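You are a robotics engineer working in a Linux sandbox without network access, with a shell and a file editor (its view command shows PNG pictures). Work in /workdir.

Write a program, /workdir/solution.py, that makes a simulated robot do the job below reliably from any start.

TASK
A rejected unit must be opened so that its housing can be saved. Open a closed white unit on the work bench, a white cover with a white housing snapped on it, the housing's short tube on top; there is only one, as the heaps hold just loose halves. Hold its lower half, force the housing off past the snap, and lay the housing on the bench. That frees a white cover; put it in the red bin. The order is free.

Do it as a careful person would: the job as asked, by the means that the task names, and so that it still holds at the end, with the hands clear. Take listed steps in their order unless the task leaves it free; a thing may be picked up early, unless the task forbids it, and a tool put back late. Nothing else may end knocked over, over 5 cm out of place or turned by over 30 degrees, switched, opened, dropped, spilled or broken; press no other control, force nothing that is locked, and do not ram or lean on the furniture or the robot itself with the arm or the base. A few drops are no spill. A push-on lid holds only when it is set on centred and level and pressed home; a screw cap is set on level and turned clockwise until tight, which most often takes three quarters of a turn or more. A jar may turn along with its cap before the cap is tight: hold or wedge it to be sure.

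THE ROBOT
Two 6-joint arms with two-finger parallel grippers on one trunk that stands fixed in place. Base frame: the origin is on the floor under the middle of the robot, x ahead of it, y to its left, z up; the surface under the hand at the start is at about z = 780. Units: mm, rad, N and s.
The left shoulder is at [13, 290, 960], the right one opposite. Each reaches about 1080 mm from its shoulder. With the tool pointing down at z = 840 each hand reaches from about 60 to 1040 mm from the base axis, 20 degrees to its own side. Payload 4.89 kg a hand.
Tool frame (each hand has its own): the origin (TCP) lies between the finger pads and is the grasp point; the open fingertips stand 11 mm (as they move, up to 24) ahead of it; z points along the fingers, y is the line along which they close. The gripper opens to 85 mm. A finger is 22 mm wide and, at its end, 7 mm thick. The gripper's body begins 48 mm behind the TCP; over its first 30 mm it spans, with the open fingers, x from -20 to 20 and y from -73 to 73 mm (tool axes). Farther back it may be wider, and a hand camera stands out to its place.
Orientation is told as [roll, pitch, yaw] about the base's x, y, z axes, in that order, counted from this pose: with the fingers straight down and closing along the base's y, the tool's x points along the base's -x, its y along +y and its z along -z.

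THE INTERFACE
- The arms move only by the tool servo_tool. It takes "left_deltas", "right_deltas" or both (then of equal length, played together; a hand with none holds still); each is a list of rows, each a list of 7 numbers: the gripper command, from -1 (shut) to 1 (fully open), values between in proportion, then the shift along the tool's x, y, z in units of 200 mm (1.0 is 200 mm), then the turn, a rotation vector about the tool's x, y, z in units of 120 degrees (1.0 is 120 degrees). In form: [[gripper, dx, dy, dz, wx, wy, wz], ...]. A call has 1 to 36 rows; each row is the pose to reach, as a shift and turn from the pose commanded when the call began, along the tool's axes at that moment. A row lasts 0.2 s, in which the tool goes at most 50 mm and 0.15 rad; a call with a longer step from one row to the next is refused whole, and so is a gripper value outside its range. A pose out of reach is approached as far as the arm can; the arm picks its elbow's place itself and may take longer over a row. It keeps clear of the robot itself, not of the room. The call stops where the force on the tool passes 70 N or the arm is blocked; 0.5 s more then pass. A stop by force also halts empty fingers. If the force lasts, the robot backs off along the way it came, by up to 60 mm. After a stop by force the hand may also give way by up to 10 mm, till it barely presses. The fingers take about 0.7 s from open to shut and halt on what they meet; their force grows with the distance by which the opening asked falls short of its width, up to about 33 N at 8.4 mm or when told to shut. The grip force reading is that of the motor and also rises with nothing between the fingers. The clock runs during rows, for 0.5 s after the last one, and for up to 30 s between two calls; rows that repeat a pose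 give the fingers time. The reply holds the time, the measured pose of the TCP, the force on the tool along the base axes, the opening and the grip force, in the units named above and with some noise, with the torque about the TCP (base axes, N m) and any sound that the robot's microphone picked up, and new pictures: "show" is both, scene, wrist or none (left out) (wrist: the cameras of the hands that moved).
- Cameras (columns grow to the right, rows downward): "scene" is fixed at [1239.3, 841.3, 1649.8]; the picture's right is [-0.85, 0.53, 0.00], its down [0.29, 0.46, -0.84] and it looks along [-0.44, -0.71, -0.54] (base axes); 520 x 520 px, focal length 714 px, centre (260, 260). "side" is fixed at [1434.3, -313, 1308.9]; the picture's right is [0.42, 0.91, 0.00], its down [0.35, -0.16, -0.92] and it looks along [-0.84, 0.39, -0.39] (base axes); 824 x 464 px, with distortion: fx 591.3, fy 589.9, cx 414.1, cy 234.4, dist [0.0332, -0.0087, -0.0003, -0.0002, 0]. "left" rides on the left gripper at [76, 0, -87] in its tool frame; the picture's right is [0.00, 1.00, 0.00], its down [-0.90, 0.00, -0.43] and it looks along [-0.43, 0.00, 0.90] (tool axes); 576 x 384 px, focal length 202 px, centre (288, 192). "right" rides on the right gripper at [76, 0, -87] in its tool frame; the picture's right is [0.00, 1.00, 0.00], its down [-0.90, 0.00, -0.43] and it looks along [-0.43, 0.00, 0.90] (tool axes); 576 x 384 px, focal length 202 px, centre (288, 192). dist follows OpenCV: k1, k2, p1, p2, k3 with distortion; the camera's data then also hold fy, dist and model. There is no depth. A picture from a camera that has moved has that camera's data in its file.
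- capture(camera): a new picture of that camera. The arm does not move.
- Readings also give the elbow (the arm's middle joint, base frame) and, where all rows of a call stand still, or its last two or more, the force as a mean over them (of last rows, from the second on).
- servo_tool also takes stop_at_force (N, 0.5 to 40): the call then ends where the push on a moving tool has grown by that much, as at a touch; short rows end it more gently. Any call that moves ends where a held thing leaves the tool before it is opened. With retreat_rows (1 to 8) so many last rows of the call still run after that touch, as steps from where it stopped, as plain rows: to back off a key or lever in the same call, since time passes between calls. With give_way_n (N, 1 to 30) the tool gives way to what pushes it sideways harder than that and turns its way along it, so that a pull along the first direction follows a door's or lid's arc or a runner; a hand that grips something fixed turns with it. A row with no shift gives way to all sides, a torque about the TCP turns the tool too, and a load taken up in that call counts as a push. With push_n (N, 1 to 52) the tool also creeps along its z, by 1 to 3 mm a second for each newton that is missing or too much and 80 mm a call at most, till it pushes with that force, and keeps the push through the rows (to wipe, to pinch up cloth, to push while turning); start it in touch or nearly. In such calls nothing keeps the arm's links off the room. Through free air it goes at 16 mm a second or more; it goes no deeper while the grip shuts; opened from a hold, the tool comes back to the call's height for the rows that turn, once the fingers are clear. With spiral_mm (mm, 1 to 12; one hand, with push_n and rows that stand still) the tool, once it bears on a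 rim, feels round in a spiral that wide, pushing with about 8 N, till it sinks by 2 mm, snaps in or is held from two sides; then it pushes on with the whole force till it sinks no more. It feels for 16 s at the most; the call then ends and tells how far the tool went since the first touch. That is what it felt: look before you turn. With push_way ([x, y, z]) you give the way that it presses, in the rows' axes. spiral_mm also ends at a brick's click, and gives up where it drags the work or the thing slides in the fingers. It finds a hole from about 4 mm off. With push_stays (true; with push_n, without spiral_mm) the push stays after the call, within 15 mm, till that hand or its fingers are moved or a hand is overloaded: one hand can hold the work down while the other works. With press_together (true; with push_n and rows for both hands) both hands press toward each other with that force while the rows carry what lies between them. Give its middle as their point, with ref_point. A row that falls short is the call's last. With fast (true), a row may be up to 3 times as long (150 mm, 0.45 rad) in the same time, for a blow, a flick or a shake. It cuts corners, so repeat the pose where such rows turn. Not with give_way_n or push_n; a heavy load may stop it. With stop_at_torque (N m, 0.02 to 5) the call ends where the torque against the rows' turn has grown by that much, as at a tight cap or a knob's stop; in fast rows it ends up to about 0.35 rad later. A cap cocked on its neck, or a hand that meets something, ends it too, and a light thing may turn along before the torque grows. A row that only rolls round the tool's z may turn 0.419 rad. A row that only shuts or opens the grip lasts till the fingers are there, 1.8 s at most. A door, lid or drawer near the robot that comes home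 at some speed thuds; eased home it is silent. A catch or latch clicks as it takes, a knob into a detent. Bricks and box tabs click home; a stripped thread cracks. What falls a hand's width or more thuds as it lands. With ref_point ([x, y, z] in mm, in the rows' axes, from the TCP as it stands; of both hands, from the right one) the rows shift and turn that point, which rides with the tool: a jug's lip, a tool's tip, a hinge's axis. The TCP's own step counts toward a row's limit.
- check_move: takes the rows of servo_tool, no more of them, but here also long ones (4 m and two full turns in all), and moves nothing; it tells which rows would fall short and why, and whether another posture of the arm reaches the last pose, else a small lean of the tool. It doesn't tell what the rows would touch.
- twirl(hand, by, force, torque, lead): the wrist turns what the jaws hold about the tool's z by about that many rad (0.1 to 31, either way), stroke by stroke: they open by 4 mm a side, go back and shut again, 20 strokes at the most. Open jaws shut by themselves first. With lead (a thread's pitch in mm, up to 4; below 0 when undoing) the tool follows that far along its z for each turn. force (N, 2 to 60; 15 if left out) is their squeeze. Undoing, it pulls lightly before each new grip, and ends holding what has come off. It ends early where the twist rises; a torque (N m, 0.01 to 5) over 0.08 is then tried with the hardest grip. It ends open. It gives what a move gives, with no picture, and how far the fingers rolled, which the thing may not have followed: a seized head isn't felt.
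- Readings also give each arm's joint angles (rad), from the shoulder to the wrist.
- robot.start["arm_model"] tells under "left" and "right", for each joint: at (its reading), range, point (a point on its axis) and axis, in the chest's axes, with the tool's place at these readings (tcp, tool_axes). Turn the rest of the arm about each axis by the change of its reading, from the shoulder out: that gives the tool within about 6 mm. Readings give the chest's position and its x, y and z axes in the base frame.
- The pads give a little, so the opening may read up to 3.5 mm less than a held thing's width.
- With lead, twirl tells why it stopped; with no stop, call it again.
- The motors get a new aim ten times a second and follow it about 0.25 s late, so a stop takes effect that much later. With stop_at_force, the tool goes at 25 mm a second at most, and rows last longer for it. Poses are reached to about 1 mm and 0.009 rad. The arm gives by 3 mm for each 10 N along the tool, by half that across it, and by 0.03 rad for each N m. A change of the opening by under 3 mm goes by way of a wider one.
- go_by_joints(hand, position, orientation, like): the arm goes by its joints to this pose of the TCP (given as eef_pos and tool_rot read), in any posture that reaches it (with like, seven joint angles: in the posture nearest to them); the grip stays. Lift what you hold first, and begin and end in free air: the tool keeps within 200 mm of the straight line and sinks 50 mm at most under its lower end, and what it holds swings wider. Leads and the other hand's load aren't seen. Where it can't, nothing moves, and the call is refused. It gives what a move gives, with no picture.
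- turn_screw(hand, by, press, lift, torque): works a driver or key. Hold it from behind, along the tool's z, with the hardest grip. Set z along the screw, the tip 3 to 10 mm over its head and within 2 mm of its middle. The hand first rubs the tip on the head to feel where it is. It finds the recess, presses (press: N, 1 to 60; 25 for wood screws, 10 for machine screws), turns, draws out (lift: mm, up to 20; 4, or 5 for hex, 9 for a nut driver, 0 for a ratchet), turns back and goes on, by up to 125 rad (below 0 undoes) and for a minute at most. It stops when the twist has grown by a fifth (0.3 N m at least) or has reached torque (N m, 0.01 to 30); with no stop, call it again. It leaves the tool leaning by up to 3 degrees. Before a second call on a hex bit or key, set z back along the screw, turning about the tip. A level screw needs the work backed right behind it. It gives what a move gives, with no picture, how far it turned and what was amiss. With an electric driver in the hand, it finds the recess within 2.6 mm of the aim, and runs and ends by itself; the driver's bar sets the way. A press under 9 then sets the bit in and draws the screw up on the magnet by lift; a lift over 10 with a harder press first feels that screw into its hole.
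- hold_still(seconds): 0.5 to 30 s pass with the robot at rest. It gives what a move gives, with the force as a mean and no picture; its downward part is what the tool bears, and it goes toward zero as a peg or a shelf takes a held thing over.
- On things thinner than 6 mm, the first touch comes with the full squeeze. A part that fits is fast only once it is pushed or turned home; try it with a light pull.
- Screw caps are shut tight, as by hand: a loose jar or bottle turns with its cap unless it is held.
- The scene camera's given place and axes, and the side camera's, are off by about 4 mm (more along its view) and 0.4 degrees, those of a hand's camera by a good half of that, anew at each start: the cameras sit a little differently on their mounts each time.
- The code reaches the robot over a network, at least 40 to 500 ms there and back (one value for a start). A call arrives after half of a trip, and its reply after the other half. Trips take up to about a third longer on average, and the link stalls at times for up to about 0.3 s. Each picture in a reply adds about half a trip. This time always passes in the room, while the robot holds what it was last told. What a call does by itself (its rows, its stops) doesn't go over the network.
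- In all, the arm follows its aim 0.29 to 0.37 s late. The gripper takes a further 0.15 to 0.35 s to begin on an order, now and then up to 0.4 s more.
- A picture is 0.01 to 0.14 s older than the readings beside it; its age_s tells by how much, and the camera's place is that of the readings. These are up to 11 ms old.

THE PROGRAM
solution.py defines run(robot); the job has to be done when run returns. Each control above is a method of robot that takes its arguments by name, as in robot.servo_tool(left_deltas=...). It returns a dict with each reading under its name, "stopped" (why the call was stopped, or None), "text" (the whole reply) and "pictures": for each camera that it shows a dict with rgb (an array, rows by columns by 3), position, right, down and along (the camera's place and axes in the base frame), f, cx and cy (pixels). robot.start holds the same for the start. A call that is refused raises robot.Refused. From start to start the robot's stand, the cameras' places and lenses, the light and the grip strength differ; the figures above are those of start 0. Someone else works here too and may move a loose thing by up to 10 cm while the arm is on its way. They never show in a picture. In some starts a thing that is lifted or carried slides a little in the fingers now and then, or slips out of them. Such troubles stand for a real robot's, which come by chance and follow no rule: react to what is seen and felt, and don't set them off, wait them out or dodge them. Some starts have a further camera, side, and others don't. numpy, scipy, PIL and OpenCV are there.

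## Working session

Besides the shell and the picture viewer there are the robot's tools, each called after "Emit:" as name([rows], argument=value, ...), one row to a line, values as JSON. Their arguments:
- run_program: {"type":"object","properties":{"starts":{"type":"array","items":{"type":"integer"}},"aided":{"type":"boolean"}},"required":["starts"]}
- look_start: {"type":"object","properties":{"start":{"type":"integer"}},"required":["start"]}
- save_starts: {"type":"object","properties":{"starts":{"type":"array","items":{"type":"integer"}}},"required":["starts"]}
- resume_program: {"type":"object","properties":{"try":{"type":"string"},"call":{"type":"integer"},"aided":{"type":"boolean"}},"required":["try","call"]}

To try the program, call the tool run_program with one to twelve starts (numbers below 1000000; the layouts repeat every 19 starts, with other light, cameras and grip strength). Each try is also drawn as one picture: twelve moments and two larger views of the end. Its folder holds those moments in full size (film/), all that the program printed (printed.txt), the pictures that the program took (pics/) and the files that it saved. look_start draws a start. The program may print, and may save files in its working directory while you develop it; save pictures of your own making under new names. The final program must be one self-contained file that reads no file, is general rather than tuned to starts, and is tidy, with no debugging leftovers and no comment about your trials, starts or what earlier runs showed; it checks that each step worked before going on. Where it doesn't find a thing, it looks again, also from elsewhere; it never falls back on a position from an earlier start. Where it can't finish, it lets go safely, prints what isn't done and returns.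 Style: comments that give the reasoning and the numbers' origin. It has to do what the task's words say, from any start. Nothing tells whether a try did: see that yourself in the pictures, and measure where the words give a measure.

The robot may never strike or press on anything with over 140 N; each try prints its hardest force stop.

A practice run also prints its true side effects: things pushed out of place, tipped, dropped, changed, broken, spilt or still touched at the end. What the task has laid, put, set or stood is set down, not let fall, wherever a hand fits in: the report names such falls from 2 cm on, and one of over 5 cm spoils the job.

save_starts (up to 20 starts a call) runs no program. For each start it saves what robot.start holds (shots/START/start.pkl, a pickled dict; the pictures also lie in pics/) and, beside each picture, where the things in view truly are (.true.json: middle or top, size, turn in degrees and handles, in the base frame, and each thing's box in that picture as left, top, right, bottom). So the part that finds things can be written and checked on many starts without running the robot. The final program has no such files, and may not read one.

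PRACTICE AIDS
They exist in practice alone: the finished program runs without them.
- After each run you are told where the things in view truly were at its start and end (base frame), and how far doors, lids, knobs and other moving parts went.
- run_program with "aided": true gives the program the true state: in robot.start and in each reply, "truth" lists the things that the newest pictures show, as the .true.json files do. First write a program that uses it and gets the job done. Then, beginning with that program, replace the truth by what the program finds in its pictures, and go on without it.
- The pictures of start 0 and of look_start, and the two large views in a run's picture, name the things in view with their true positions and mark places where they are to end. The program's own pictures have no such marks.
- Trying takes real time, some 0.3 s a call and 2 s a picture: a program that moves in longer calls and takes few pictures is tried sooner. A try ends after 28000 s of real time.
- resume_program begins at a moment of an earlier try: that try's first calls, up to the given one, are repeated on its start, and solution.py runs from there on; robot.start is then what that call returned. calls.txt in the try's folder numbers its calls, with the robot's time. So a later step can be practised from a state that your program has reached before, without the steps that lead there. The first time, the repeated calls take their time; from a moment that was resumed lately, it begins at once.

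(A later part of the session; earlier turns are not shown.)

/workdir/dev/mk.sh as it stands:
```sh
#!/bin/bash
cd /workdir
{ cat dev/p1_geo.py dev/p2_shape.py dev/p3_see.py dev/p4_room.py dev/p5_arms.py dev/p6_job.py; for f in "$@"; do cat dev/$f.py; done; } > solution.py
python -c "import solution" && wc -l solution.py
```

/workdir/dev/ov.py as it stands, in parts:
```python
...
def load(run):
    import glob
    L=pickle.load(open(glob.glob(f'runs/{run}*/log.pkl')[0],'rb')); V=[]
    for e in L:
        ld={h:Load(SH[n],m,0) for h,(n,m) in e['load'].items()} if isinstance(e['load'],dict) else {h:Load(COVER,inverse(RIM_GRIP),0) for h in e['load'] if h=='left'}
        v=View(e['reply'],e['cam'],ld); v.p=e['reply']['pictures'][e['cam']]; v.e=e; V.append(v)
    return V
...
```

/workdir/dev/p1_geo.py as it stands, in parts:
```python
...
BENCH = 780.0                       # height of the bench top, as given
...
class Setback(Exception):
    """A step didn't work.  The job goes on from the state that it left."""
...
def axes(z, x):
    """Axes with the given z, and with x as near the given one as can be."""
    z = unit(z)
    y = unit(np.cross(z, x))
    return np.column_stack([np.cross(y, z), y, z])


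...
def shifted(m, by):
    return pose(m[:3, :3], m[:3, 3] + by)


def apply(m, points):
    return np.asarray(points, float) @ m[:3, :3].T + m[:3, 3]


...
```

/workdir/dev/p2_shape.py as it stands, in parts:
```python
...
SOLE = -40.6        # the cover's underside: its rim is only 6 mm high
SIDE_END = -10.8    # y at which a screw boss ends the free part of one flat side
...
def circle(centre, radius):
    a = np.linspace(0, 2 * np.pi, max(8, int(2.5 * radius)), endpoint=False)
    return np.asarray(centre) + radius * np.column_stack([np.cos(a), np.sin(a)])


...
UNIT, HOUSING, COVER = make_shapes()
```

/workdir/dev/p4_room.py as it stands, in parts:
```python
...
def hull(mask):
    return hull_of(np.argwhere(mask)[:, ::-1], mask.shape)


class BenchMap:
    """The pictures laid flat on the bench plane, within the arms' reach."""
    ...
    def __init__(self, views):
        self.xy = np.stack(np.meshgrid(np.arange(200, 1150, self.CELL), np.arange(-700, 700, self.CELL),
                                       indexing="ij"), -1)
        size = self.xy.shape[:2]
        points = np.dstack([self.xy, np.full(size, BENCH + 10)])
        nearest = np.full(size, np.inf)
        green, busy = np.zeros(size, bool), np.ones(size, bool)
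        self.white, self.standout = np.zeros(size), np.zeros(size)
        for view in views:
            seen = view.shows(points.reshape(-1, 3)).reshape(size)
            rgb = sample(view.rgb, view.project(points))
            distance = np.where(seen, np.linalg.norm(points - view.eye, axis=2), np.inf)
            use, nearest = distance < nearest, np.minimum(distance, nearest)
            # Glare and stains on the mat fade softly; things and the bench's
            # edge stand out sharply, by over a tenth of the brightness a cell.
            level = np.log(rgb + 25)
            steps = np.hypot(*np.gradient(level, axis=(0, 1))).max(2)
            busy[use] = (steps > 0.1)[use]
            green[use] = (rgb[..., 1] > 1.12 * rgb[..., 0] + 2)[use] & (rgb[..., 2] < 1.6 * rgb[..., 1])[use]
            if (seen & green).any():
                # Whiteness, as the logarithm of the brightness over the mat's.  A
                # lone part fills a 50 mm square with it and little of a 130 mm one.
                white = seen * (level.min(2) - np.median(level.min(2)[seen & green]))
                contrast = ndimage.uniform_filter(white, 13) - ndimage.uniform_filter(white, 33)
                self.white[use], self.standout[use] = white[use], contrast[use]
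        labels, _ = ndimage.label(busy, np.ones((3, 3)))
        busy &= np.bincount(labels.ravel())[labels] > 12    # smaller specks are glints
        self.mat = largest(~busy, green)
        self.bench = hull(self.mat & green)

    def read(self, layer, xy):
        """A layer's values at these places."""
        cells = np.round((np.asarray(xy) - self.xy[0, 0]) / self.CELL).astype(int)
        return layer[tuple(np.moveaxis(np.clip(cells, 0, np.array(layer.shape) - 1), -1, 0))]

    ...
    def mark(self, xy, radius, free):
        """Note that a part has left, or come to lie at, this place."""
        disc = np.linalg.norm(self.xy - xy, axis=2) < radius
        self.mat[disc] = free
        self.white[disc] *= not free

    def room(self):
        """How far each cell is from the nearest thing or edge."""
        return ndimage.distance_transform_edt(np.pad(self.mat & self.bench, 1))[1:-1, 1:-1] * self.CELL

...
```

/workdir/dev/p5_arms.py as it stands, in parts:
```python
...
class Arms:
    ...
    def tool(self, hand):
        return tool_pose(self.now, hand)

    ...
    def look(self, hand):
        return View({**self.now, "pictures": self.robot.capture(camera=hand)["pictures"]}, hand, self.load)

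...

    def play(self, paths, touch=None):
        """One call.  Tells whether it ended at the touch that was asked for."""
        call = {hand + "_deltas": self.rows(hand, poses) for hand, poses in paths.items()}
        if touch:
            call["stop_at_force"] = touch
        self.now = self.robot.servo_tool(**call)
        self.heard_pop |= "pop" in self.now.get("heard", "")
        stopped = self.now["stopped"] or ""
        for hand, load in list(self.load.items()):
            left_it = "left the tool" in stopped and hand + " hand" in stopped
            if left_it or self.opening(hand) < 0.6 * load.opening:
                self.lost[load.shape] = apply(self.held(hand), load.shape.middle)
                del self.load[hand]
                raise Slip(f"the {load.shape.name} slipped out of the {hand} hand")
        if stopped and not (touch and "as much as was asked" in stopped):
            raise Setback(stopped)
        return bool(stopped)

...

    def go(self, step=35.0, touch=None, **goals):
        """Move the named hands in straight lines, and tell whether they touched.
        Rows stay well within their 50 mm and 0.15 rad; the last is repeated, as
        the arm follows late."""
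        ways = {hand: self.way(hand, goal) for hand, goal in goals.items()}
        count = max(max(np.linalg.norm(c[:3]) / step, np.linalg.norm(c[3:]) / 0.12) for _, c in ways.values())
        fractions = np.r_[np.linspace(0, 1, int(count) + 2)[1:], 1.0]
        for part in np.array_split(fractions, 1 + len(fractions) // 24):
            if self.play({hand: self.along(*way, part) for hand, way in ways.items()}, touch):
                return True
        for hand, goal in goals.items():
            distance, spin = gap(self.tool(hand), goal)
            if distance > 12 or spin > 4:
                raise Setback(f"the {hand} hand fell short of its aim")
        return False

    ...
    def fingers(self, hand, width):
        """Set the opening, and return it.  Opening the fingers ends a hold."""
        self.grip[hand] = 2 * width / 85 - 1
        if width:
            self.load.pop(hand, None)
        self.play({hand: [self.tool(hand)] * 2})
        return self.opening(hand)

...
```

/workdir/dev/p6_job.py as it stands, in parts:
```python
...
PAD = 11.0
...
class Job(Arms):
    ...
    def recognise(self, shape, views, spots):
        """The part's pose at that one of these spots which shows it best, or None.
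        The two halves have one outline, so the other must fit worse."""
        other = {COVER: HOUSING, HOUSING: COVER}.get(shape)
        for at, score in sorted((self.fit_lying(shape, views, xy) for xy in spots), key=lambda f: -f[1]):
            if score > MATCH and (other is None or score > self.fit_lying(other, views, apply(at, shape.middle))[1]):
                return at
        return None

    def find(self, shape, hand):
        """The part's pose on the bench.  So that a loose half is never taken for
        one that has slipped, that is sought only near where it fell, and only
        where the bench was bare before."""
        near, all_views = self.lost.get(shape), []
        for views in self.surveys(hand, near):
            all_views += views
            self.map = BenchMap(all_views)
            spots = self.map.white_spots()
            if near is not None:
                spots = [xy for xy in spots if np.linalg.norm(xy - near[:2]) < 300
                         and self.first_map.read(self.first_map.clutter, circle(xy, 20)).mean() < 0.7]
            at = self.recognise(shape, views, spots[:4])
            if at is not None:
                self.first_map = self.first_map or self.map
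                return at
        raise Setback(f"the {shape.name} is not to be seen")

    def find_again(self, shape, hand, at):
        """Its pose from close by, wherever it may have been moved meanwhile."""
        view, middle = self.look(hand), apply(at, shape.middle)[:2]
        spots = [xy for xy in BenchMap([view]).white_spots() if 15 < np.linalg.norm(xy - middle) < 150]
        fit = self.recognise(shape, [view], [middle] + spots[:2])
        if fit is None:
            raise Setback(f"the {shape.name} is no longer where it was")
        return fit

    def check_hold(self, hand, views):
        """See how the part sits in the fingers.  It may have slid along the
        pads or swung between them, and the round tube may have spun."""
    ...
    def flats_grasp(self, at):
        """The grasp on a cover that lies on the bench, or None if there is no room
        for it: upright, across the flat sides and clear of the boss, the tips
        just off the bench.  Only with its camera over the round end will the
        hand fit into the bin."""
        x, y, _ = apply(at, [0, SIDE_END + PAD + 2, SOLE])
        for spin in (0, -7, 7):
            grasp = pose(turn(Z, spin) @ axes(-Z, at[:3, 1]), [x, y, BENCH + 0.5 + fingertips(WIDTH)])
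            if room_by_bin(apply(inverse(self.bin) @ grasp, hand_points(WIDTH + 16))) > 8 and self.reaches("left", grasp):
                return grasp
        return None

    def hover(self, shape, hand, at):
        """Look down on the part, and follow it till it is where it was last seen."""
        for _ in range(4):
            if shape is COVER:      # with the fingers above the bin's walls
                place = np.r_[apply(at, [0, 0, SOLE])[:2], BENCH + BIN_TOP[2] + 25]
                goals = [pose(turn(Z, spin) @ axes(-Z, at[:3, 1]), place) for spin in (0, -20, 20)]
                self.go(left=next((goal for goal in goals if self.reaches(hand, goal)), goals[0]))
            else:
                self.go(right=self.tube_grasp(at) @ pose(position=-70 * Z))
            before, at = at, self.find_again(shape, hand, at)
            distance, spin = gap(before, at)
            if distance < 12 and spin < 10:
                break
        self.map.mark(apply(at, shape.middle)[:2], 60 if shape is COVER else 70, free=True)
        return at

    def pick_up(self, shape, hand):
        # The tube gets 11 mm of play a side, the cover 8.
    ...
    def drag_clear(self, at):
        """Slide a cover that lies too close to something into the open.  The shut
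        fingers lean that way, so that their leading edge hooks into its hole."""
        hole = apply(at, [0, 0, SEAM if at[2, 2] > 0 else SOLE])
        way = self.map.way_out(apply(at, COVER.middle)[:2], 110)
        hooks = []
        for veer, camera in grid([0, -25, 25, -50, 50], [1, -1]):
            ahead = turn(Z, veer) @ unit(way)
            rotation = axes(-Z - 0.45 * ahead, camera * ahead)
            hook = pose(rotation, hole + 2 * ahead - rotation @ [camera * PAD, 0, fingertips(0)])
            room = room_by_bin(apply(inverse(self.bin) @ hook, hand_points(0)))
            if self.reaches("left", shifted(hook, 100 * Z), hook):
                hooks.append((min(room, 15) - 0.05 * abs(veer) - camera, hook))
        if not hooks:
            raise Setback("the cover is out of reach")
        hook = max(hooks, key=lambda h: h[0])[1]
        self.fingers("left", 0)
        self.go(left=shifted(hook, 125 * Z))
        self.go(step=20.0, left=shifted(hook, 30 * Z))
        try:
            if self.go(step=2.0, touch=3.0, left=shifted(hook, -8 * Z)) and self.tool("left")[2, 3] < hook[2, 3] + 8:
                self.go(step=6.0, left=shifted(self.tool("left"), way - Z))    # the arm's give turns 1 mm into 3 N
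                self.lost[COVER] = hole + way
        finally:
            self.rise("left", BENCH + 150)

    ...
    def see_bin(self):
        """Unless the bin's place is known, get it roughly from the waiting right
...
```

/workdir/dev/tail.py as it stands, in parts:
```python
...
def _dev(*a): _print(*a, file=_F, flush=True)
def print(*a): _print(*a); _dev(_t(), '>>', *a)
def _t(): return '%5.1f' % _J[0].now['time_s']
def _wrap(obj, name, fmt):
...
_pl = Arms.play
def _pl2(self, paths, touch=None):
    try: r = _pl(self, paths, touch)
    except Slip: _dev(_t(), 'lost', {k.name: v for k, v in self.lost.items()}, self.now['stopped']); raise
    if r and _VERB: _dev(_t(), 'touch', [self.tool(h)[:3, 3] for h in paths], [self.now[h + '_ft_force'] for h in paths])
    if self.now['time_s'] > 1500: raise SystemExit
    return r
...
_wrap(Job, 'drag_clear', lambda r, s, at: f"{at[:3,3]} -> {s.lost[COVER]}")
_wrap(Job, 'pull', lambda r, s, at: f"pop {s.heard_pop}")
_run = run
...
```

```bash
cd /workdir; python - <<'E'
def sub(s,a,b,new):
    i=s.index(a); j=s.index(b,i) if b else len(s); return s[:i]+new+s[j:]
s=open('dev/p4_room.py').read()
s=s.replace('''        self.bench = hull(self.mat & green)
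''','''        self.bench = hull(self.mat & green)
        self.white[self.mat] = 0    # that is glare
''')
open('dev/p4_room.py','w').write(s)
s=open('dev/p6_job.py').read()
s=s.replace('''        where the bench was bare before."""''','''        where nothing white lay before: that reads over 0.55, a stain under 0.4."""''')
s=s.replace("self.first_map.read(self.first_map.clutter, circle(xy, 20)).mean() < 0.7]","self.first_map.read(self.first_map.white, circle(xy, 22)).mean() < 0.47]")
s=s.replace('''                self.first_map = self.first_map or self.map
''','''                self.map.mark(apply(at, shape.middle)[:2], 60 if shape is COVER else 70, free=True)
                self.first_map = self.first_map or self.map
''')
s=s.replace('''        self.map.mark(apply(at, shape.middle)[:2], 60 if shape is COVER else 70, free=True)
        return at

    def pick_up''','''        return at

    def pick_up''')
s=s.replace('''            raise Setback(f"the {shape.name} is no longer where it was")
        return fit
''','''            raise Setback(f"the {shape.name} is no longer where it was")
        # The camera may be some 5 mm off along its view; the bench's height is surer.
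        height = apply(fit, shape.points)[:, 2].min() - BENCH
        return shifted(fit, view.axes[:, 2] / -view.axes[2, 2] * np.clip(height, -6, 6))
''')
s=s.replace('''            if self.go(step=2.0, touch=3.0, left=shifted(hook, -8 * Z)) and self.tool("left")[2, 3] < hook[2, 3] + 8:
''','''            touched = self.go(step=2.0, touch=3.0, left=shifted(hook, (BENCH - 4 - hole[2]) * Z))
            if touched and self.tool("left")[2, 3] < hook[2, 3] + 12:   # higher, it is on something else
''')
open('dev/p6_job.py','w').write(s)
s=open('dev/tail.py').read()
s=s.replace("if r and _VERB:","if r and (_VERB or any('drag_clear' == f.name for f in __import__('traceback').extract_stack())):")
open('dev/tail.py','w').write(s)
E
cat > dev/resume.py <<'E'

_i0 = Job.__init__
def _i1(self, robot):
    _i0(self, robot)
    self.opened = self.housing_laid = True
    self.lost[COVER] = self.tool('left')[:3, 3]
    self.grip['left'] = -1.0
    self.first_map = BenchMap([self.look('right')]); self.first_map.white[:] = 0
Job.__init__ = _i1
E
dev/mk.sh tail resume; rm -f dev.txt; grep -n ' 9[5-9]\.\| 10[0-2]\.' runs/013_start10/calls.txt | head; grep -n ' 9[3-9]\.' runs/013_start12/calls.txt;  grep -n ' 11[6-9]\.' runs/011_start6/calls.txt
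```

```text
1239 solution.py
52:52 96.1 s servo_tool
53:53 97.7 s servo_tool
54:54 99.9 s servo_tool
55:55 100.0 s check_move
56:56 101.6 s servo_tool
57:57 101.8 s capture
58:58 102.3 s check_move
45:45 94.0 s servo_tool
46:46 94.4 s capture
47:47 97.3 s servo_tool
48:48 99.4 s servo_tool
59:59 116.5 s servo_tool
60:60 117.0 s capture
61:61 119.2 s servo_tool
```

Emit:
resume_program(try="013_start10", call=53, aided=true)

```text
start 10: the program ran to its end; ended at 367 s after 155 calls; force stops 0; side effects: none; picture: runs/014_start10/film.png
truly, at the start (base frame, mm): plastic cover middle [591.0, -157.0, 789.0], turned -89.0 degrees; reject bin middle [900.0, 115.0, 842.0], turned -90.0 degrees; spray bottle trigger middle [770.0, -354.0, 1005.0], turned to -0.0 degrees (shut 0.0, open 20.0); plastic housing middle [595.0, -147.0, 814.0], turned -89.0 degrees; spray bottle middle [770.0, -390.0, 915.0], turned -90.0 degrees
truly, at the end (base frame, mm): plastic cover middle [909.0, 140.0, 793.0], turned -85.0 degrees; reject bin middle [900.0, 115.0, 842.0], turned -90.0 degrees; spray bottle trigger middle [770.0, -354.0, 1005.0], turned to -0.0 degrees (shut 0.0, open 20.0); plastic housing middle [574.0, -119.0, 797.0], turned -89.0 degrees; spray bottle middle [770.0, -390.0, 915.0], turned -90.0 degrees
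truly, parts that move: spray bottle trigger turns from 0 (shut) to 20 (open) degrees: -0 at the start, -0 to -0 on the way, -0 at the end; ink pad lid turns from 180 (shut) to 0 (open) degrees: -0 at the start, -0 to -0 on the way, -0 at the end
Setback: there was no room to take the cover; it has been slid into the open
Setback: the fingers missed the cover
Setback: the fingers missed the cover
Done: housing on the bench, cover in the red bin.
```

Emit:
resume_program(try="011_start6", call=45, aided=true)

```text
start 6: the program ran to its end; ended at 248 s after 81 calls; force stops 0; side effects: none; picture: runs/015_start6/film.png
truly, at the start (base frame, mm): plastic cover middle [641.0, -157.0, 789.0], turned -89.0 degrees; reject bin middle [950.0, 115.0, 842.0], turned -90.0 degrees; spray bottle trigger middle [820.0, -353.0, 1005.0], turned to -0.0 degrees (shut 0.0, open 20.0); plastic housing middle [645.0, -147.0, 814.0], turned -89.0 degrees
truly, at the end (base frame, mm): plastic cover middle [952.0, 134.0, 793.0], turned -83.0 degrees; reject bin middle [950.0, 115.0, 842.0], turned -90.0 degrees; plastic housing middle [630.0, -84.0, 797.0], turned -81.0 degrees; spray bottle trigger middle [820.0, -353.0, 1005.0], turned to -0.0 degrees (shut 0.0, open 20.0)
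truly, parts that move: spray bottle trigger turns from 0 (shut) to 20 (open) degrees: -0 at the start, -0 to -0 on the way, -0 at the end; ink pad lid turns from 180 (shut) to 0 (open) degrees: -0 at the start, -0 to -0 on the way, -0 at the end
Setback: the fingers missed the cover
Done: housing on the bench, cover in the red bin.
```

```bash
cd /workdir; grep -v 'housing\|white_in\|search' runs/014_start10/dev.txt | cut -c1-150; echo;  grep -v 'housing\|white_in' runs/015_start6/dev.txt | cut -c1-150; python - <<'E'
import pickle
for r in ('014_start10','015_start6'):
  L=pickle.load(open(f'runs/{r}/log.pkl','rb'))
  for k,e in enumerate(L):
    f=[x for x in e['fits'] if x[0]=='cover']
    if f and e['reply']['left_eef_pos'][2]<960 and not e['load']:
        at=max(f,key=lambda x:x[2])[1]
        print(k,at[:3,3].round(1),(at[:3,:3]@[0,-9,-44]+at[:3,3]).round(1),[(t['centre'],t['yaw'],t['tilt']) for t in e['reply']['truth'] if t['name']=='plastic cover' and t['centre'][1]<260])
E
```

```text
 97.4 find_bin v[1] [899.4 114.8] 3.9
102.6 find_bin v[2] [896. 116.] 0.3
104.8 find_bin v[3] [898.  115.3] 1.9
107.1 find_bin v[4] [897.5 113.2] 1.1
128.2 flats_grasp None
135.7 fingers left 0.1
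148.2 touch [array([730.7, 159.8, 814.2])] [[-0.7, 0.7, 1.3]]
155.0 drag_clear [735.5 165.  830.5] -> [623.1 170.8 796.7]
155.0 >> Setback: there was no room to take the cover; it has been slid into the open
181.0 flats_grasp [633.2 167.  798.3] z[   0.    0. -100.]
194.4 fingers left 69.6
206.7 fingers left 0.1
219.1 touch [array([635.6, 168.5, 813.7])] [[-0.9, -0.4, 2.0]]
225.9 drag_clear [639.5 174.  830.6] -> [535.  208.6 796.7]
225.9 >> Setback: the fingers missed the cover
249.6 flats_grasp [546.6 201.  798.3] z[   0.    0. -100.]
260.7 fingers left 69.2
272.2 fingers left 0.2
286.7 touch [array([549.1, 204. , 815.8])] [[-0.2, 0.7, 1.2]]
293.5 drag_clear [550.7 208.4 830.6] -> [524.3 309.2 796.8]
293.5 >> Setback: the fingers missed the cover
314.1 flats_grasp [544.2 216.1 798.3] z[   0.    0. -100.]
326.5 fingers left 64.4
329.7 plan_bin [-10.    9.  117.9] [-10.   27.  117.9] z[ 33.   25.9 -90.8] x[-8.9 96.6 24.3]
333.0 check_hold left True off [ 4.7 -0.9 10.4] rot [  4.2 -90.7  -3.7]
333.0 find_bin v[19] [897.3 111.6] -2.0
333.0 plan_bin [-10.   12.  117.9] [-10.   27.  117.9] z[ 33.   25.9 -90.8] x[-8.9 96.6 24.3]
339.5 find_bin v[20] [909.5 115.9] 0.3
347.8 lower_onto left True 1.2
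357.8 find_bin v[21] [897.  116.6] 0.7
360.1 find_bin v[22] [898.4 115.4] 1.3
362.2 find_bin v[23] [897.6 110.9] -0.1
time 366.7

 84.0 find_bin v[1] [956.3 115.6] 1.9
 95.2 search cover v[2, 3] 0.52 [644.1 141.  828.7] n[ 3.4 14.9 98.8] u[97.4 21.5 -6.6]
 95.2 search cover v[2, 3] 0.35 [640.4 125.3 752.2] n[-10.5 -23.7 -96.6] u[-99.4  -1.1  11. ]
 95.2 search cover v[2, 3] 0.45 [632.6 -84.8 821.7] n[-5.2 -4.4 99.8] u[98.9 13.5  5.8]
111.8 search cover v[4] 0.66 [641.9 142.1 832.4] n[ 7.6 17.1 98.2] u[ 97.3  20.4 -11.1]
111.8 search cover v[4] 0.42 [646.5 130.7 761.7] n[ 19.6 -14.7 -96.9] u[-97.4 -14.  -17.6]
111.8 flats_grasp [638.5 136.5 798.3] z[   0.    0. -100.]
124.8 fingers left 69.1
130.6 search cover v[5] 0.65 [643.9 143.8 831.6] n[ 6.8 18.3 98.1] u[ 97.2  20.7 -10.6]
130.6 search cover v[5] 0.43 [649.  131.8 761.7] n[ 20.3 -15.3 -96.7] u[-97.3 -14.4 -18.1]
130.6 search cover v[5] 0.65 [643.8 144.  831.4] n[ 6.7 18.8 98. ] u[ 97.3  20.7 -10.6]
130.6 search cover v[5] 0.43 [649.4 132.3 761.8] n[ 21.3 -14.2 -96.7] u[-97.  -15.4 -19.1]
141.3 fingers left 0.2
157.5 touch [array([641.7, 139. , 814.9])] [[0.4, 0.4, 1.3]]
164.7 drag_clear [644.  143.4 830.7] -> [577.5 226.5 796.9]
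164.7 >> Setback: the fingers missed the cover
173.2 search cover v[6, 7] 0.53 [633.1 160.4 828.7] n[ 2.2 15.6 98.7] u[94.4 32.1 -7.2]
173.2 search cover v[6, 7] 0.34 [632.2 147.2 755.3] n[ -1.  -18.4 -98.3] u[-96.9 -24.1   5.5]
186.0 search cover v[8] 0.66 [631.  161.7 831.3] n[ 6.4 19.1 98. ] u[ 94.5  30.3 -12.1]
186.0 search cover v[8] 0.42 [635.2 147.9 759.7] n[ 17.6 -18.8 -96.6] u[-95.2 -28.4 -11.8]
186.0 search cover v[8] 0.66 [630.9 161.7 831.4] n[ 6.4 18.9 98. ] u[ 94.5  30.3 -12. ]
186.0 search cover v[8] 0.42 [635.3 147.9 759.7] n[ 17.7 -18.9 -96.6] u[-95.1 -28.6 -11.8]
186.0 flats_grasp [627.8 155.7 798.3] z[   0.    0. -100.]
201.0 fingers left 64.1
204.4 plan_bin [-10.    9.  117.9] [-10.   24.  117.9] z[ 33.   25.9 -90.8] x[-8.9 96.6 24.3]
207.6 search cover v[9] 0.61 [716.9 123.6 923.3] n[-36.4  22.4  90.4] u[92.9  2.1 36.9]
207.6 check_hold left True off [-1.4  0.2 22.2] rot [  -1.  -118.8    2. ]
207.6 find_bin v[9] [947.9 115.6] 0.1
207.6 plan_bin [-10.    9.  117.9] [-10.   27.  117.9] z[ 33.   25.9 -90.8] x[-8.9 96.6 24.3]
215.5 find_bin v[10] [958.4 116.3] 0.3
224.8 lower_onto left True -2.1
236.5 find_bin v[11] [948.7 114.9] 0.2
239.7 find_bin v[12] [951.7 114.2] 1.2
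242.8 find_bin v[13] [950.9 113.5] -0.5
time 248.1
7 [735.  167.  834.8] [733.1 151.3 792.8] [([733.0, 151.0, 789.0], -77.0, 13)]
10 [636.  173.7 834.7] [635.8 157.7 792.7] [([636.0, 157.0, 789.0], -72.0, 13)]
11 [639.  175.8 834.4] [639.  159.8 792.5] [([638.0, 160.0, 789.0], -72.0, 13)]
14 [548.4 208.1 835.5] [551.  192.7 793.4] [([551.0, 192.0, 789.0], -60.0, 13)]
15 [549.7 210.2 834.9] [553.1 194.5 792.9] [([552.0, 194.0, 789.0], -59.0, 13)]
18 [546.  223.6 834.6] [548.5 207.5 792.7] [([548.0, 207.0, 789.0], -60.0, 13)]
4 [641.9 142.1 832.4] [640.6 125.9 790.5] [([640.0, 126.0, 789.0], -78.0, 13)]
5 [643.9 143.8 831.6] [642.9 127.1 789.9] [([642.0, 127.0, 789.0], -78.0, 13)]
8 [631.  161.7 831.3] [631.  144.9 789.7] [([630.0, 145.0, 789.0], -72.0, 13)]
```

```bash
cd /workdir; python - <<'E'
def sub(s,a,b,new):
    i=s.index(a); j=s.index(b,i) if b else len(s); return s[:i]+new+s[j:]
s=open('dev/p5_arms.py').read()
s=s.replace('def play(self, paths, touch=None):','def play(self, paths, touch=None, push=None):')
s=s.replace('''            call["stop_at_force"] = touch
''','''            call["stop_at_force"] = touch
        if push:
            hand, = paths
            call.update(push_n=push, push_way=(-Z @ self.tool(hand)[:3, :3]).tolist())
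''')
s=s.replace('def go(self, step=35.0, touch=None, **goals):','def go(self, step=35.0, touch=None, push=None, **goals):')
s=s.replace('for hand, way in ways.items()}, touch):','for hand, way in ways.items()}, touch, push):')
open('dev/p5_arms.py','w').write(s)
s=open('dev/p6_job.py').read()
s=s.replace('''                self.go(step=6.0, left=shifted(self.tool("left"), way - Z))    # the arm's give turns 1 mm into 3 N
                self.lost[COVER] = hole + way
''','''                self.lost[COVER] = hole + way
                self.go(step=5.0, push=4.0, left=shifted(self.tool("left"), way))
''')
s=s.replace("apply(at, [0, SIDE_END + PAD + 2, SOLE])","apply(at, [0, SIDE_END + 5 + PAD, SOLE])")
s=s.replace('''            if shape is COVER:
                self.drag_clear(self.hover(shape, hand, at))
''','''            if shape is COVER and self.map.read(self.map.room(), apply(at, shape.middle)[:2]) < 75:
                self.drag_clear(self.hover(shape, hand, at))
''')
open('dev/p6_job.py','w').write(s)
s=open('dev/tail.py').read()
s=s.replace("def _pl2(self, paths, touch=None):","def _pl2(self, paths, touch=None, push=None):").replace("_pl(self, paths, touch)","_pl(self, paths, touch, push)")
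s=s.replace("    if self.now['time_s'] > 1500","    if push: _dev(_t(), 'pushed', self.tool('left')[:3, 3], self.now['left_ft_force'])\n    if self.now['time_s'] > 1500")
s=s.replace("_wrap(Job, 'pull',","_wrap(Job, 'hover', lambda r, s, sh, h, at: f'{sh.name} {apply(r, sh.middle)} n{100*r[:3,2]} u{100*r[:3,0]}')\n_wrap(Job, 'pull',")
open('dev/tail.py','w').write(s)
E
cat > dev/dragtest.py <<'E'

def run(robot):
    job = Job(robot); job.see_bin()
    home = None
    for a in (90, 270, 30, 210, 140, 320):
        way = 90 * np.array([np.cos(np.radians(a)), np.sin(np.radians(a)), 0])
        BenchMap.way_out = lambda self, xy, l: way
        try:
            at = job.find(COVER, 'left') if home is None else job.find_again(COVER, 'left', at)
            home = 1; job.fingers('left', 80)
            at = job.hover(COVER, 'left', at); job.drag_clear(at); job.fingers('left', 80)
            at = job.hover(COVER, 'left', shifted(at, way))
        except Setback as e: print(e); home = None
E
dev/mk.sh tail resume dragtest; rm -f dev.txt
```

```text
1257 solution.py
```

Emit:
resume_program(try="011_start6", call=45, aided=true)

```text
start 6: the program ran to its end; ended at 409 s after 172 calls; force stops 0; side effects: none; picture: runs/016_start6/film.png
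truly, at the start (base frame, mm): plastic cover middle [641.0, -157.0, 789.0], turned -89.0 degrees; reject bin middle [950.0, 115.0, 842.0], turned -90.0 degrees; spray bottle trigger middle [820.0, -353.0, 1005.0], turned to -0.0 degrees (shut 0.0, open 20.0); plastic housing middle [645.0, -147.0, 814.0], turned -89.0 degrees
truly, at the end (base frame, mm): plastic cover middle [654.0, 134.0, 789.0], turned -46.0 degrees; reject bin middle [950.0, 115.0, 842.0], turned -90.0 degrees; empty tape core middle [780.0, 0.0, 785.0], turned -90.0 degrees; plastic housing middle [630.0, -84.0, 797.0], turned -81.0 degrees; rubber stamp middle [900.0, -10.0, 819.0], turned -90.0 degrees; plastic cover middle [855.0, 367.0, 805.0], turned -71.0 degrees; black pawl middle [929.0, 257.0, 782.0], turned -14.0 degrees; lot card middle [835.0, -105.0, 781.0], turned -87.0 degrees; black pawl middle [940.0, 245.0, 788.0], turned -120.0 degrees; black pawl middle [945.0, 233.0, 782.0], turned 159.0 degrees; black pawl middle [935.0, 271.0, 784.0], turned -79.0 degrees; black pawl middle [951.0, 235.0, 786.0], turned -125.0 degrees; black pawl middle [944.0, 259.0, 786.0], turned -135.0 degrees; black pawl middle [936.0, 284.0, 786.0], turned -158.0 degrees; black pawl middle [963.0, 231.0, 785.0], turned -113.0 degrees; black pawl middle [951.0, 280.0, 786.0], turned 66.0 degrees
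truly, parts that move: spray bottle trigger turns from 0 (shut) to 20 (open) degrees: -0 at the start, -0 to -0 on the way, -0 at the end
```

```bash
cd /workdir; grep 'hover\|touch\|pushed\|>>' runs/016_start6/dev.txt | cut -c1-130
```

```text
109.3 hover cover [640.3 125.1 789. ] n[ 7.7 17.9 98.1] u[ 97.3  20.1 -11.3]
135.0 touch [array([640.1, 136.5, 815.4])] [[0.4, -0.5, 0.8]]
140.0 pushed [640.4 226.3 813.2] [-1.1, -1.6, 3.2]
152.1 hover cover [641.6 210.  789.7] n[ 6.7 17.5 98.2] u[99.3  8.1 -8.2]
162.4 hover cover [641.4 209.7 789.2] n[ 9.3 17.2 98.1] u[ 99.2   6.6 -10.6]
183.2 touch [array([640.8, 218. , 812.1])] [[0.4, 0.1, 0.7]]
188.2 pushed [641.6 128.8 813.9] [-1.3, 2.0, 3.7]
201.5 hover cover [641.4 126.4 789.2] n[13.1 14.5 98.1] u[ 97.9 -17.4 -10.5]
212.9 hover cover [641.3 126.2 789.2] n[13.6 14.9 97.9] u[ 97.9 -17.4 -11. ]
237.8 touch [array([646. , 136.6, 815.1])] [[0.3, -0.1, 0.9]]
242.8 pushed [723.1 181.2 813.4] [-2.5, -0.7, 2.7]
253.1 hover cover [714.7 169.9 789.4] n[14.1 12.2 98.3] u[ 93.9 -33.2  -9.3]
265.3 hover cover [714.4 169.9 789.4] n[13.7 11.9 98.3] u[ 94.  -33.   -9.1]
287.3 touch [array([717. , 178.5, 812.5])] [[1.2, -0.3, 1.3]]
292.3 pushed [640.3 134.1 814. ] [3.0, 1.2, 6.1]
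306.8 hover cover [647.  128.6 789.1] n[ 9.7 15.1 98.4] u[ 99.4   3.9 -10.4]
319.0 hover cover [647.  128.6 789.5] n[10.7 18.  97.8] u[ 99.3   3.7 -11.5]
341.7 touch [array([646.4, 140. , 814.1])] [[0.6, 0.4, -0.2]]
346.7 pushed [577.4 197.6 812.9] [0.7, -2.1, 3.8]
362.1 hover cover [590.4 187.1 789.1] n[-5.  16.2 98.6] u[62.  77.9 -9.6]
374.3 hover cover [590.2 187.  789.1] n[-5.2 17.2 98.4] u[ 62.   77.8 -10.3]
395.8 touch [array([584.4, 193. , 812.1])] [[0.5, 0.8, 0.8]]
400.8 pushed [653.2 135.5 813.9] [-1.5, 1.4, 4.7]
407.9 hover cover [654.3 134.4 789.9] n[-6.3 17.2 98.3] u[72.  69.  -7.5]
```

```bash
cd /workdir; dev/mk.sh tail; rm -f dev.txt
```

```text
1235 solution.py
```

Emit:
run_program(starts=[19,20,21,22,23,24,25,26,27,28,29,30])

```text
start 19: the program ran to its end; ended at 127 s after 69 calls; force stops 0; side effects: none; picture: runs/017_start19/film.png
truly, at the start (base frame, mm): plastic cover middle [641.0, -157.0, 789.0], turned -89.0 degrees; reject bin middle [950.0, 115.0, 842.0], turned -90.0 degrees; spray bottle trigger middle [820.0, -354.0, 1005.0], turned to -0.0 degrees (shut 0.0, open 20.0); plastic housing middle [645.0, -147.0, 814.0], turned -89.0 degrees
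truly, at the end (base frame, mm): plastic cover middle [974.0, 109.0, 794.0], turned 82.0 degrees; reject bin middle [950.0, 115.0, 842.0], turned -90.0 degrees; plastic housing middle [625.0, -115.0, 797.0], turned -89.0 degrees; spray bottle trigger middle [820.0, -354.0, 1005.0], turned to -0.0 degrees (shut 0.0, open 20.0)
truly, parts that move: spray bottle trigger turns from 0 (shut) to 20 (open) degrees: -0 at the start, -0 to -0 on the way, -0 at the end; ink pad lid turns from 180 (shut) to 0 (open) degrees: -0 at the start, -0 to -0 on the way, -0 at the end
Done: housing on the bench, cover in the red bin.

start 20: the program ran to its end; ended at 125 s after 71 calls; force stops 0; side effects: plastic cover was let fall 3 cm into its place; picture: runs/017_start20/film.png
truly, at the start (base frame, mm): plastic cover middle [591.0, -157.0, 789.0], turned -89.0 degrees; reject bin middle [900.0, 115.0, 842.0], turned -90.0 degrees; spray bottle trigger middle [770.0, -354.0, 1005.0], turned to -0.0 degrees (shut 0.0, open 20.0); plastic housing middle [595.0, -147.0, 814.0], turned -89.0 degrees; spray bottle middle [770.0, -390.0, 915.0], turned -90.0 degrees
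truly, at the end (base frame, mm): plastic cover middle [931.0, 113.0, 794.0], turned 81.0 degrees; reject bin middle [900.0, 115.0, 842.0], turned -90.0 degrees; spray bottle trigger middle [770.0, -354.0, 1005.0], turned to -0.0 degrees (shut 0.0, open 20.0); plastic housing middle [579.0, -117.0, 797.0], turned -90.0 degrees; spray bottle middle [770.0, -390.0, 915.0], turned -90.0 degrees
truly, parts that move: spray bottle trigger turns from 0 (shut) to 20 (open) degrees: -0 at the start, -0 to -0 on the way, -0 at the end; ink pad lid turns from 180 (shut) to 0 (open) degrees: -0 at the start, -0 to -0 on the way, -0 at the end; top bench drawer unit drawer slides from 0 (shut) to 455 (open) mm: 0 at the start, 0 to 0 on the way, 0 at the end
Done: housing on the bench, cover in the red bin.

start 21: the program ran to its end; ended at 135 s after 70 calls; force stops 0; side effects: none; picture: runs/017_start21/film.png
truly, at the start (base frame, mm): plastic cover middle [541.0, -157.0, 789.0], turned -89.0 degrees; reject bin middle [850.0, 115.0, 842.0], turned -90.0 degrees; spray bottle trigger middle [720.0, -353.0, 1005.0], turned to -0.0 degrees (shut 0.0, open 20.0); plastic housing middle [545.0, -147.0, 814.0], turned -89.0 degrees; empty tape core middle [680.0, 0.0, 785.0], turned -90.0 degrees; spray bottle middle [720.0, -390.0, 915.0], turned -90.0 degrees
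truly, at the end (base frame, mm): plastic cover middle [882.0, 110.0, 794.0], turned 86.0 degrees; reject bin middle [850.0, 115.0, 842.0], turned -90.0 degrees; spray bottle trigger middle [720.0, -353.0, 1005.0], turned to -0.0 degrees (shut 0.0, open 20.0); plastic housing middle [528.0, -116.0, 797.0], turned -90.0 degrees; spray bottle middle [720.0, -390.0, 915.0], turned -90.0 degrees
truly, parts that move: spray bottle trigger turns from 0 (shut) to 20 (open) degrees: -0 at the start, -0 to -0 on the way, -0 at the end; ink pad lid turns from 180 (shut) to 0 (open) degrees: -0 at the start, -0 to -0 on the way, -0 at the end
Done: housing on the bench, cover in the red bin.

start 22: the program ran to its end; ended at 145 s after 71 calls; force stops 0; side effects: none; picture: runs/017_start22/film.png
truly, at the start (base frame, mm): plastic cover middle [641.0, -157.0, 789.0], turned -89.0 degrees; reject bin middle [950.0, 115.0, 842.0], turned -90.0 degrees; spray bottle trigger middle [820.0, -354.0, 1005.0], turned to -0.0 degrees (shut 0.0, open 20.0); plastic housing middle [645.0, -147.0, 814.0], turned -89.0 degrees
truly, at the end (base frame, mm): plastic cover middle [973.0, 109.0, 794.0], turned 82.0 degrees; reject bin middle [950.0, 115.0, 842.0], turned -90.0 degrees; plastic housing middle [627.0, -117.0, 797.0], turned -91.0 degrees; spray bottle trigger middle [820.0, -354.0, 1005.0], turned to -0.0 degrees (shut 0.0, open 20.0)
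truly, parts that move: spray bottle trigger turns from 0 (shut) to 20 (open) degrees: -0 at the start, -0 to -0 on the way, -0 at the end; ink pad lid turns from 180 (shut) to 0 (open) degrees: -0 at the start, -0 to -0 on the way, -0 at the end; top bench drawer unit drawer slides from 0 (shut) to 455 (open) mm: 0 at the start, 0 to 0 on the way, 0 at the end
Done: housing on the bench, cover in the red bin.

start 23: the program ran to its end; ended at 124 s after 68 calls; force stops 0; side effects: none; picture: runs/017_start23/film.png
truly, at the start (base frame, mm): plastic cover middle [591.0, -157.0, 789.0], turned -89.0 degrees; reject bin middle [900.0, 115.0, 842.0], turned -90.0 degrees; spray bottle trigger middle [770.0, -354.0, 1005.0], turned to -0.0 degrees (shut 0.0, open 20.0); spray bottle middle [770.0, -390.0, 915.0], turned -90.0 degrees; plastic housing middle [595.0, -147.0, 814.0], turned -89.0 degrees; ink pad middle [779.0, -250.0, 784.0], turned -90.0 degrees; ink pad lid middle [853.0, -250.0, 783.0], turned to -0.0 degrees (shut 180.0, open 0.0); lot card middle [785.0, -105.0, 781.0], turned -87.0 degrees
truly, at the end (base frame, mm): plastic cover middle [929.0, 108.0, 794.0], turned 86.0 degrees; reject bin middle [900.0, 115.0, 842.0], turned -90.0 degrees; spray bottle trigger middle [770.0, -354.0, 1005.0], turned to -0.0 degrees (shut 0.0, open 20.0); plastic housing middle [579.0, -111.0, 797.0], turned -89.0 degrees; spray bottle middle [770.0, -390.0, 915.0], turned -90.0 degrees
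truly, parts that move: spray bottle trigger turns from 0 (shut) to 20 (open) degrees: -0 at the start, -0 to -0 on the way, -0 at the end; ink pad lid turns from 180 (shut) to 0 (open) degrees: -0 at the start, -0 to -0 on the way, -0 at the end
Done: housing on the bench, cover in the red bin.

start 24: the program ran to its end; ended at 142 s after 69 calls; force stops 0; side effects: plastic cover was let fall 3 cm into its place; picture: runs/017_start24/film.png
truly, at the start (base frame, mm): plastic cover middle [541.0, -157.0, 789.0], turned -89.0 degrees; reject bin middle [850.0, 115.0, 842.0], turned -90.0 degrees; spray bottle trigger middle [720.0, -353.0, 1005.0], turned to -0.0 degrees (shut 0.0, open 20.0); plastic housing middle [545.0, -147.0, 814.0], turned -89.0 degrees; spray bottle middle [720.0, -390.0, 915.0], turned -90.0 degrees; empty tape core middle [680.0, 0.0, 785.0], turned -90.0 degrees; ink pad middle [729.0, -250.0, 784.0], turned -90.0 degrees
truly, at the end (base frame, mm): plastic cover middle [874.0, 106.0, 794.0], turned 83.0 degrees; reject bin middle [850.0, 115.0, 842.0], turned -90.0 degrees; spray bottle trigger middle [720.0, -353.0, 1005.0], turned to -0.0 degrees (shut 0.0, open 20.0); plastic housing middle [527.0, -118.0, 797.0], turned -90.0 degrees; spray bottle middle [720.0, -390.0, 915.0], turned -90.0 degrees
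truly, parts that move: spray bottle trigger turns from 0 (shut) to 20 (open) degrees: -0 at the start, -0 to -0 on the way, -0 at the end; ink pad lid turns from 180 (shut) to 0 (open) degrees: -0 at the start, -0 to -0 on the way, -0 at the end
Done: housing on the bench, cover in the red bin.

start 25: the program ran to its end; ended at 124 s after 66 calls; force stops 0; side effects: none; picture: runs/017_start25/film.png
truly, at the start (base frame, mm): plastic cover middle [641.0, -157.0, 789.0], turned -89.0 degrees; reject bin middle [950.0, 115.0, 842.0], turned -90.0 degrees; spray bottle trigger middle [820.0, -354.0, 1005.0], turned to -0.0 degrees (shut 0.0, open 20.0); plastic housing middle [645.0, -147.0, 814.0], turned -89.0 degrees
truly, at the end (base frame, mm): plastic cover middle [974.0, 110.0, 794.0], turned 83.0 degrees; reject bin middle [950.0, 115.0, 842.0], turned -90.0 degrees; plastic housing middle [628.0, -115.0, 797.0], turned -90.0 degrees; spray bottle trigger middle [820.0, -354.0, 1005.0], turned to -0.0 degrees (shut 0.0, open 20.0)
truly, parts that move: spray bottle trigger turns from 0 (shut) to 20 (open) degrees: -0 at the start, -0 to -0 on the way, -0 at the end; ink pad lid turns from 180 (shut) to 0 (open) degrees: -0 at the start, -0 to -0 on the way, -0 at the end
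Done: housing on the bench, cover in the red bin.

start 26: the program ran to its end; ended at 123 s after 71 calls; force stops 0; side effects: none; picture: runs/017_start26/film.png
truly, at the start (base frame, mm): plastic cover middle [591.0, -157.0, 789.0], turned -89.0 degrees; reject bin middle [900.0, 115.0, 842.0], turned -90.0 degrees; spray bottle trigger middle [770.0, -354.0, 1005.0], turned to -0.0 degrees (shut 0.0, open 20.0); plastic housing middle [595.0, -147.0, 814.0], turned -89.0 degrees; spray bottle middle [770.0, -390.0, 915.0], turned -90.0 degrees
truly, at the end (base frame, mm): plastic cover middle [913.0, 114.0, 794.0], turned 84.0 degrees; reject bin middle [900.0, 115.0, 842.0], turned -90.0 degrees; spray bottle trigger middle [770.0, -354.0, 1005.0], turned to -0.0 degrees (shut 0.0, open 20.0); plastic housing middle [579.0, -112.0, 797.0], turned -90.0 degrees; spray bottle middle [770.0, -390.0, 915.0], turned -90.0 degrees
truly, parts that move: spray bottle trigger turns from 0 (shut) to 20 (open) degrees: -0 at the start, -0 to -0 on the way, -0 at the end; ink pad lid turns from 180 (shut) to 0 (open) degrees: -0 at the start, -0 to -0 on the way, -0 at the end; top bench drawer unit drawer slides from 0 (shut) to 455 (open) mm: 0 at the start, 0 to 0 on the way, 0 at the end
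Done: housing on the bench, cover in the red bin.

start 27: the program ran to its end; ended at 175 s after 91 calls; force stops 0; side effects: none; picture: runs/017_start27/film.png
truly, at the start (base frame, mm): plastic cover middle [541.0, -157.0, 789.0], turned -89.0 degrees; reject bin middle [850.0, 115.0, 842.0], turned -90.0 degrees; spray bottle trigger middle [720.0, -353.0, 1005.0], turned to -0.0 degrees (shut 0.0, open 20.0); plastic housing middle [545.0, -147.0, 814.0], turned -89.0 degrees; plastic cover middle [755.0, 367.0, 805.0], turned -71.0 degrees; spray bottle middle [720.0, -390.0, 915.0], turned -90.0 degrees; plastic cover middle [800.0, 366.0, 809.0], turned -25.0 degrees; empty tape core middle [680.0, 0.0, 785.0], turned -90.0 degrees; plastic cover middle [831.0, 435.0, 854.0], turned 115.0 degrees; black pawl middle [829.0, 257.0, 782.0], turned -14.0 degrees; black pawl middle [840.0, 245.0, 788.0], turned -120.0 degrees; plastic cover middle [774.0, 431.0, 802.0], turned -127.0 degrees; black pawl middle [835.0, 271.0, 784.0], turned -79.0 degrees; black pawl middle [836.0, 283.0, 786.0], turned -158.0 degrees
truly, at the end (base frame, mm): plastic cover middle [873.0, 111.0, 794.0], turned 79.0 degrees; reject bin middle [850.0, 115.0, 842.0], turned -90.0 degrees; spray bottle trigger middle [720.0, -353.0, 1005.0], turned to -0.0 degrees (shut 0.0, open 20.0); plastic housing middle [511.0, -116.0, 797.0], turned -80.0 degrees; spray bottle middle [720.0, -390.0, 915.0], turned -90.0 degrees
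truly, parts that move: spray bottle trigger turns from 0 (shut) to 20 (open) degrees: -0 at the start, -0 to -0 on the way, -0 at the end; ink pad lid turns from 180 (shut) to 0 (open) degrees: -0 at the start, -0 to -0 on the way, -0 at the end
Setback: the cover slipped out of the left hand
Done: housing on the bench, cover in the red bin.

start 28: the program ran to its end; ended at 121 s after 67 calls; force stops 0; side effects: none; picture: runs/017_start28/film.png
truly, at the start (base frame, mm): plastic cover middle [641.0, -157.0, 789.0], turned -89.0 degrees; reject bin middle [950.0, 115.0, 842.0], turned -90.0 degrees
truly, at the end (base frame, mm): plastic cover middle [972.0, 100.0, 794.0], turned 83.0 degrees; reject bin middle [950.0, 115.0, 842.0], turned -90.0 degrees; plastic housing middle [623.0, -116.0, 797.0], turned -90.0 degrees; spray bottle trigger middle [820.0, -353.0, 1005.0], turned to -0.0 degrees (shut 0.0, open 20.0)
truly, parts that move: spray bottle trigger turns from 0 (shut) to 20 (open) degrees: -0 at the start, -0 to -0 on the way, -0 at the end; ink pad lid turns from 180 (shut) to 0 (open) degrees: -0 at the start, -0 to -0 on the way, -0 at the end; top bench drawer unit drawer slides from 0 (shut) to 455 (open) mm: 0 at the start, 0 to 0 on the way, 0 at the end
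Done: housing on the bench, cover in the red bin.

start 29: the program ran to its end; ended at 231 s after 129 calls; force stops 0; side effects: none; picture: runs/017_start29/film.png
truly, at the start (base frame, mm): plastic cover middle [591.0, -157.0, 789.0], turned -89.0 degrees; reject bin middle [900.0, 115.0, 842.0], turned -90.0 degrees; spray bottle trigger middle [770.0, -354.0, 1005.0], turned to -0.0 degrees (shut 0.0, open 20.0); plastic housing middle [595.0, -147.0, 814.0], turned -89.0 degrees; spray bottle middle [770.0, -390.0, 915.0], turned -90.0 degrees
truly, at the end (base frame, mm): plastic cover middle [908.0, 93.0, 794.0], turned 87.0 degrees; reject bin middle [900.0, 115.0, 842.0], turned -90.0 degrees; spray bottle trigger middle [770.0, -354.0, 1005.0], turned to -0.0 degrees (shut 0.0, open 20.0); plastic housing middle [540.0, -116.0, 797.0], turned -89.0 degrees; spray bottle middle [770.0, -390.0, 915.0], turned -90.0 degrees
truly, parts that move: spray bottle trigger turns from 0 (shut) to 20 (open) degrees: -0 at the start, -0 to -0 on the way, -0 at the end; ink pad lid turns from 180 (shut) to 0 (open) degrees: -0 at the start, -0 to -0 on the way, -0 at the end
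Setback: the cover slipped out of the left hand
Setback: there was no room to take the cover; it has been slid into the open
Done: housing on the bench, cover in the red bin.

start 30: the program ran to its end; ended at 122 s after 71 calls; force stops 0; side effects: none; picture: runs/017_start30/film.png
truly, at the start (base frame, mm): plastic cover middle [541.0, -157.0, 789.0], turned -89.0 degrees; reject bin middle [850.0, 115.0, 842.0], turned -90.0 degrees; spray bottle trigger middle [720.0, -353.0, 1005.0], turned to -0.0 degrees (shut 0.0, open 20.0); spray bottle middle [720.0, -390.0, 915.0], turned -90.0 degrees; plastic housing middle [545.0, -147.0, 814.0], turned -89.0 degrees; ink pad middle [729.0, -250.0, 784.0], turned -90.0 degrees; ink pad lid middle [803.0, -250.0, 783.0], turned to -0.0 degrees (shut 180.0, open 0.0); empty tape core middle [680.0, 0.0, 785.0], turned -90.0 degrees; lot card middle [735.0, -105.0, 781.0], turned -87.0 degrees
truly, at the end (base frame, mm): plastic cover middle [867.0, 111.0, 794.0], turned 82.0 degrees; reject bin middle [850.0, 115.0, 842.0], turned -90.0 degrees; spray bottle trigger middle [720.0, -353.0, 1005.0], turned to -0.0 degrees (shut 0.0, open 20.0); plastic housing middle [526.0, -116.0, 797.0], turned -91.0 degrees; spray bottle middle [720.0, -390.0, 915.0], turned -90.0 degrees
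truly, parts that move: spray bottle trigger turns from 0 (shut) to 20 (open) degrees: -0 at the start, -0 to -0 on the way, -0 at the end; ink pad lid turns from 180 (shut) to 0 (open) degrees: -0 at the start, -0 to -0 on the way, -0 at the end
Done: housing on the bench, cover in the red bin.
```

```bash
cd /workdir; for k in 19 20 21 22 23 24 25 26 27 28 29 30; do echo "$k $(grep 'lower_onto left' runs/017_start$k/dev.txt | cut -d' ' -f4-) | $(grep plan_bin runs/017_start$k/dev.txt | tail -1 | cut -d' ' -f3- | cut -c1-110) | $(grep 'check_hold left' runs/017_start$k/dev.txt | tail -1 | sed 's/.*off//') | $(grep white_in runs/017_start$k/dev.txt | tail -3 | awk '{printf $3" "}')"; done; grep -h 'lower_onto right' runs/017*/dev.txt | awk '{printf $5" "}'; echo; grep -h ' miss' runs/017*/dev.txt | awk '{printf $3" "}'
```

```text
19 True -3.4 | plan_bin [  0.    0.  142.8] [  0.   24.  142.8] z[ 33.7  17.4 -92.5] x[-5.9 98.5 16.3] |  [-3.4 -0.   0.5] rot [-0.4  3.1  0.2] | 4680 3788 4024 
20 True 2.5 | plan_bin [  0.    0.  138.1] [  0.   24.  138.1] z[ 33.7  17.4 -92.5] x[-5.9 98.5 16.3] |  [-2.4 -1.8 -5.1] rot [-0.1  6.   3.6] | 5056 4028 4296 
21 True -0.4 | plan_bin [  0.    0.  141.9] [  0.   24.  141.9] z[ 33.7  17.4 -92.5] x[-5.9 98.5 16.3] |  [-2.1  1.9  0.2] rot [-1.   2.1 -2.3] | 5036 4328 6028 
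22 True -5.0 | [  0.    0.  145.8] [  0.   24.  145.8] z[ 33.7  17.4 -92.5] x[-5.9 98.5 16.3] |  [-1.2 -1.4  3.6] rot [ 0.2  2.4 -0.8] | 4704 3692 4384 
23 True -3.8 | plan_bin [  0.    0.  143.5] [  0.   24.  143.5] z[ 33.7  17.4 -92.5] x[-5.9 98.5 16.3] |  [0.7 0.2 2. ] rot [-0.1  3.  -1.4] | 4832 3960 4828 
24 True -2.2 | [  0.    0.  144.8] [  0.   24.  144.8] z[ 33.7  17.4 -92.5] x[-5.9 98.5 16.3] |  [-3.7  1.1  3. ] rot [ 0.6  0.4 -0.3] | 4768 3764 4184 
25 True -3.6 | plan_bin [  0.    0.  143.8] [  0.   24.  143.8] z[ 33.7  17.4 -92.5] x[-5.9 98.5 16.3] |  [-1.   0.1  2.1] rot [-0.5  0.1 -0.1] | 4820 3844 4024 
26 True -7.5 | plan_bin [-10.    0.  149.5] [-10.   24.  149.5] z[ 33.7  17.4 -92.5] x[-5.9 98.5 16.3] |  [-0.4 -1.4  7.8] rot [0.4 8.1 0.1] | 4628 3564 3768 
27 True -2.9 | [  0.   0. 143.] [  0.  24. 143.] z[ 33.7  17.4 -92.5] x[-5.9 98.5 16.3] |  [-3.6 -0.3  0.6] rot [-0.7  0.7 -0.6] | 4960 3884 4124 
28 True -4.7 | plan_bin [  0.    0.  145.9] [  0.   24.  145.9] z[ 33.7  17.4 -92.5] x[-5.9 98.5 16.3] |  [-1.1 -1.1  3.7] rot [-0.7  3.9 -0.9] | 4968 4060 5148 
29 True 2.1 | [-10.   -9.  122.2] [-10.  -27.  122.2] z[ 33.  -25.9 -90.8] x[ -8.9 -96.6  24.3] |  [ 3.8 -1.5  8. ] rot [ 131.1   -1.5 -122.5] | 4792 3868 4288 
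30 True -3.8 | plan_bin [  0.   0. 146.] [  0.  24. 146.] z[ 33.7  17.4 -92.5] x[-5.9 98.5 16.3] |  [-0.8 -3.6  3.1] rot [ 0.1  6.4 -1.4] | 4972 3884 4528 
1.7 -0.3 -3.1 -0.7 4.5 -1.7 0.3 1.8 12.4 -0.1 1.8 2.3 
-0.7 1.1 1.1 2.5 1.6 1.3 0.8 5.1 -0.3 0.8 1.2 3.2 1.1 
```

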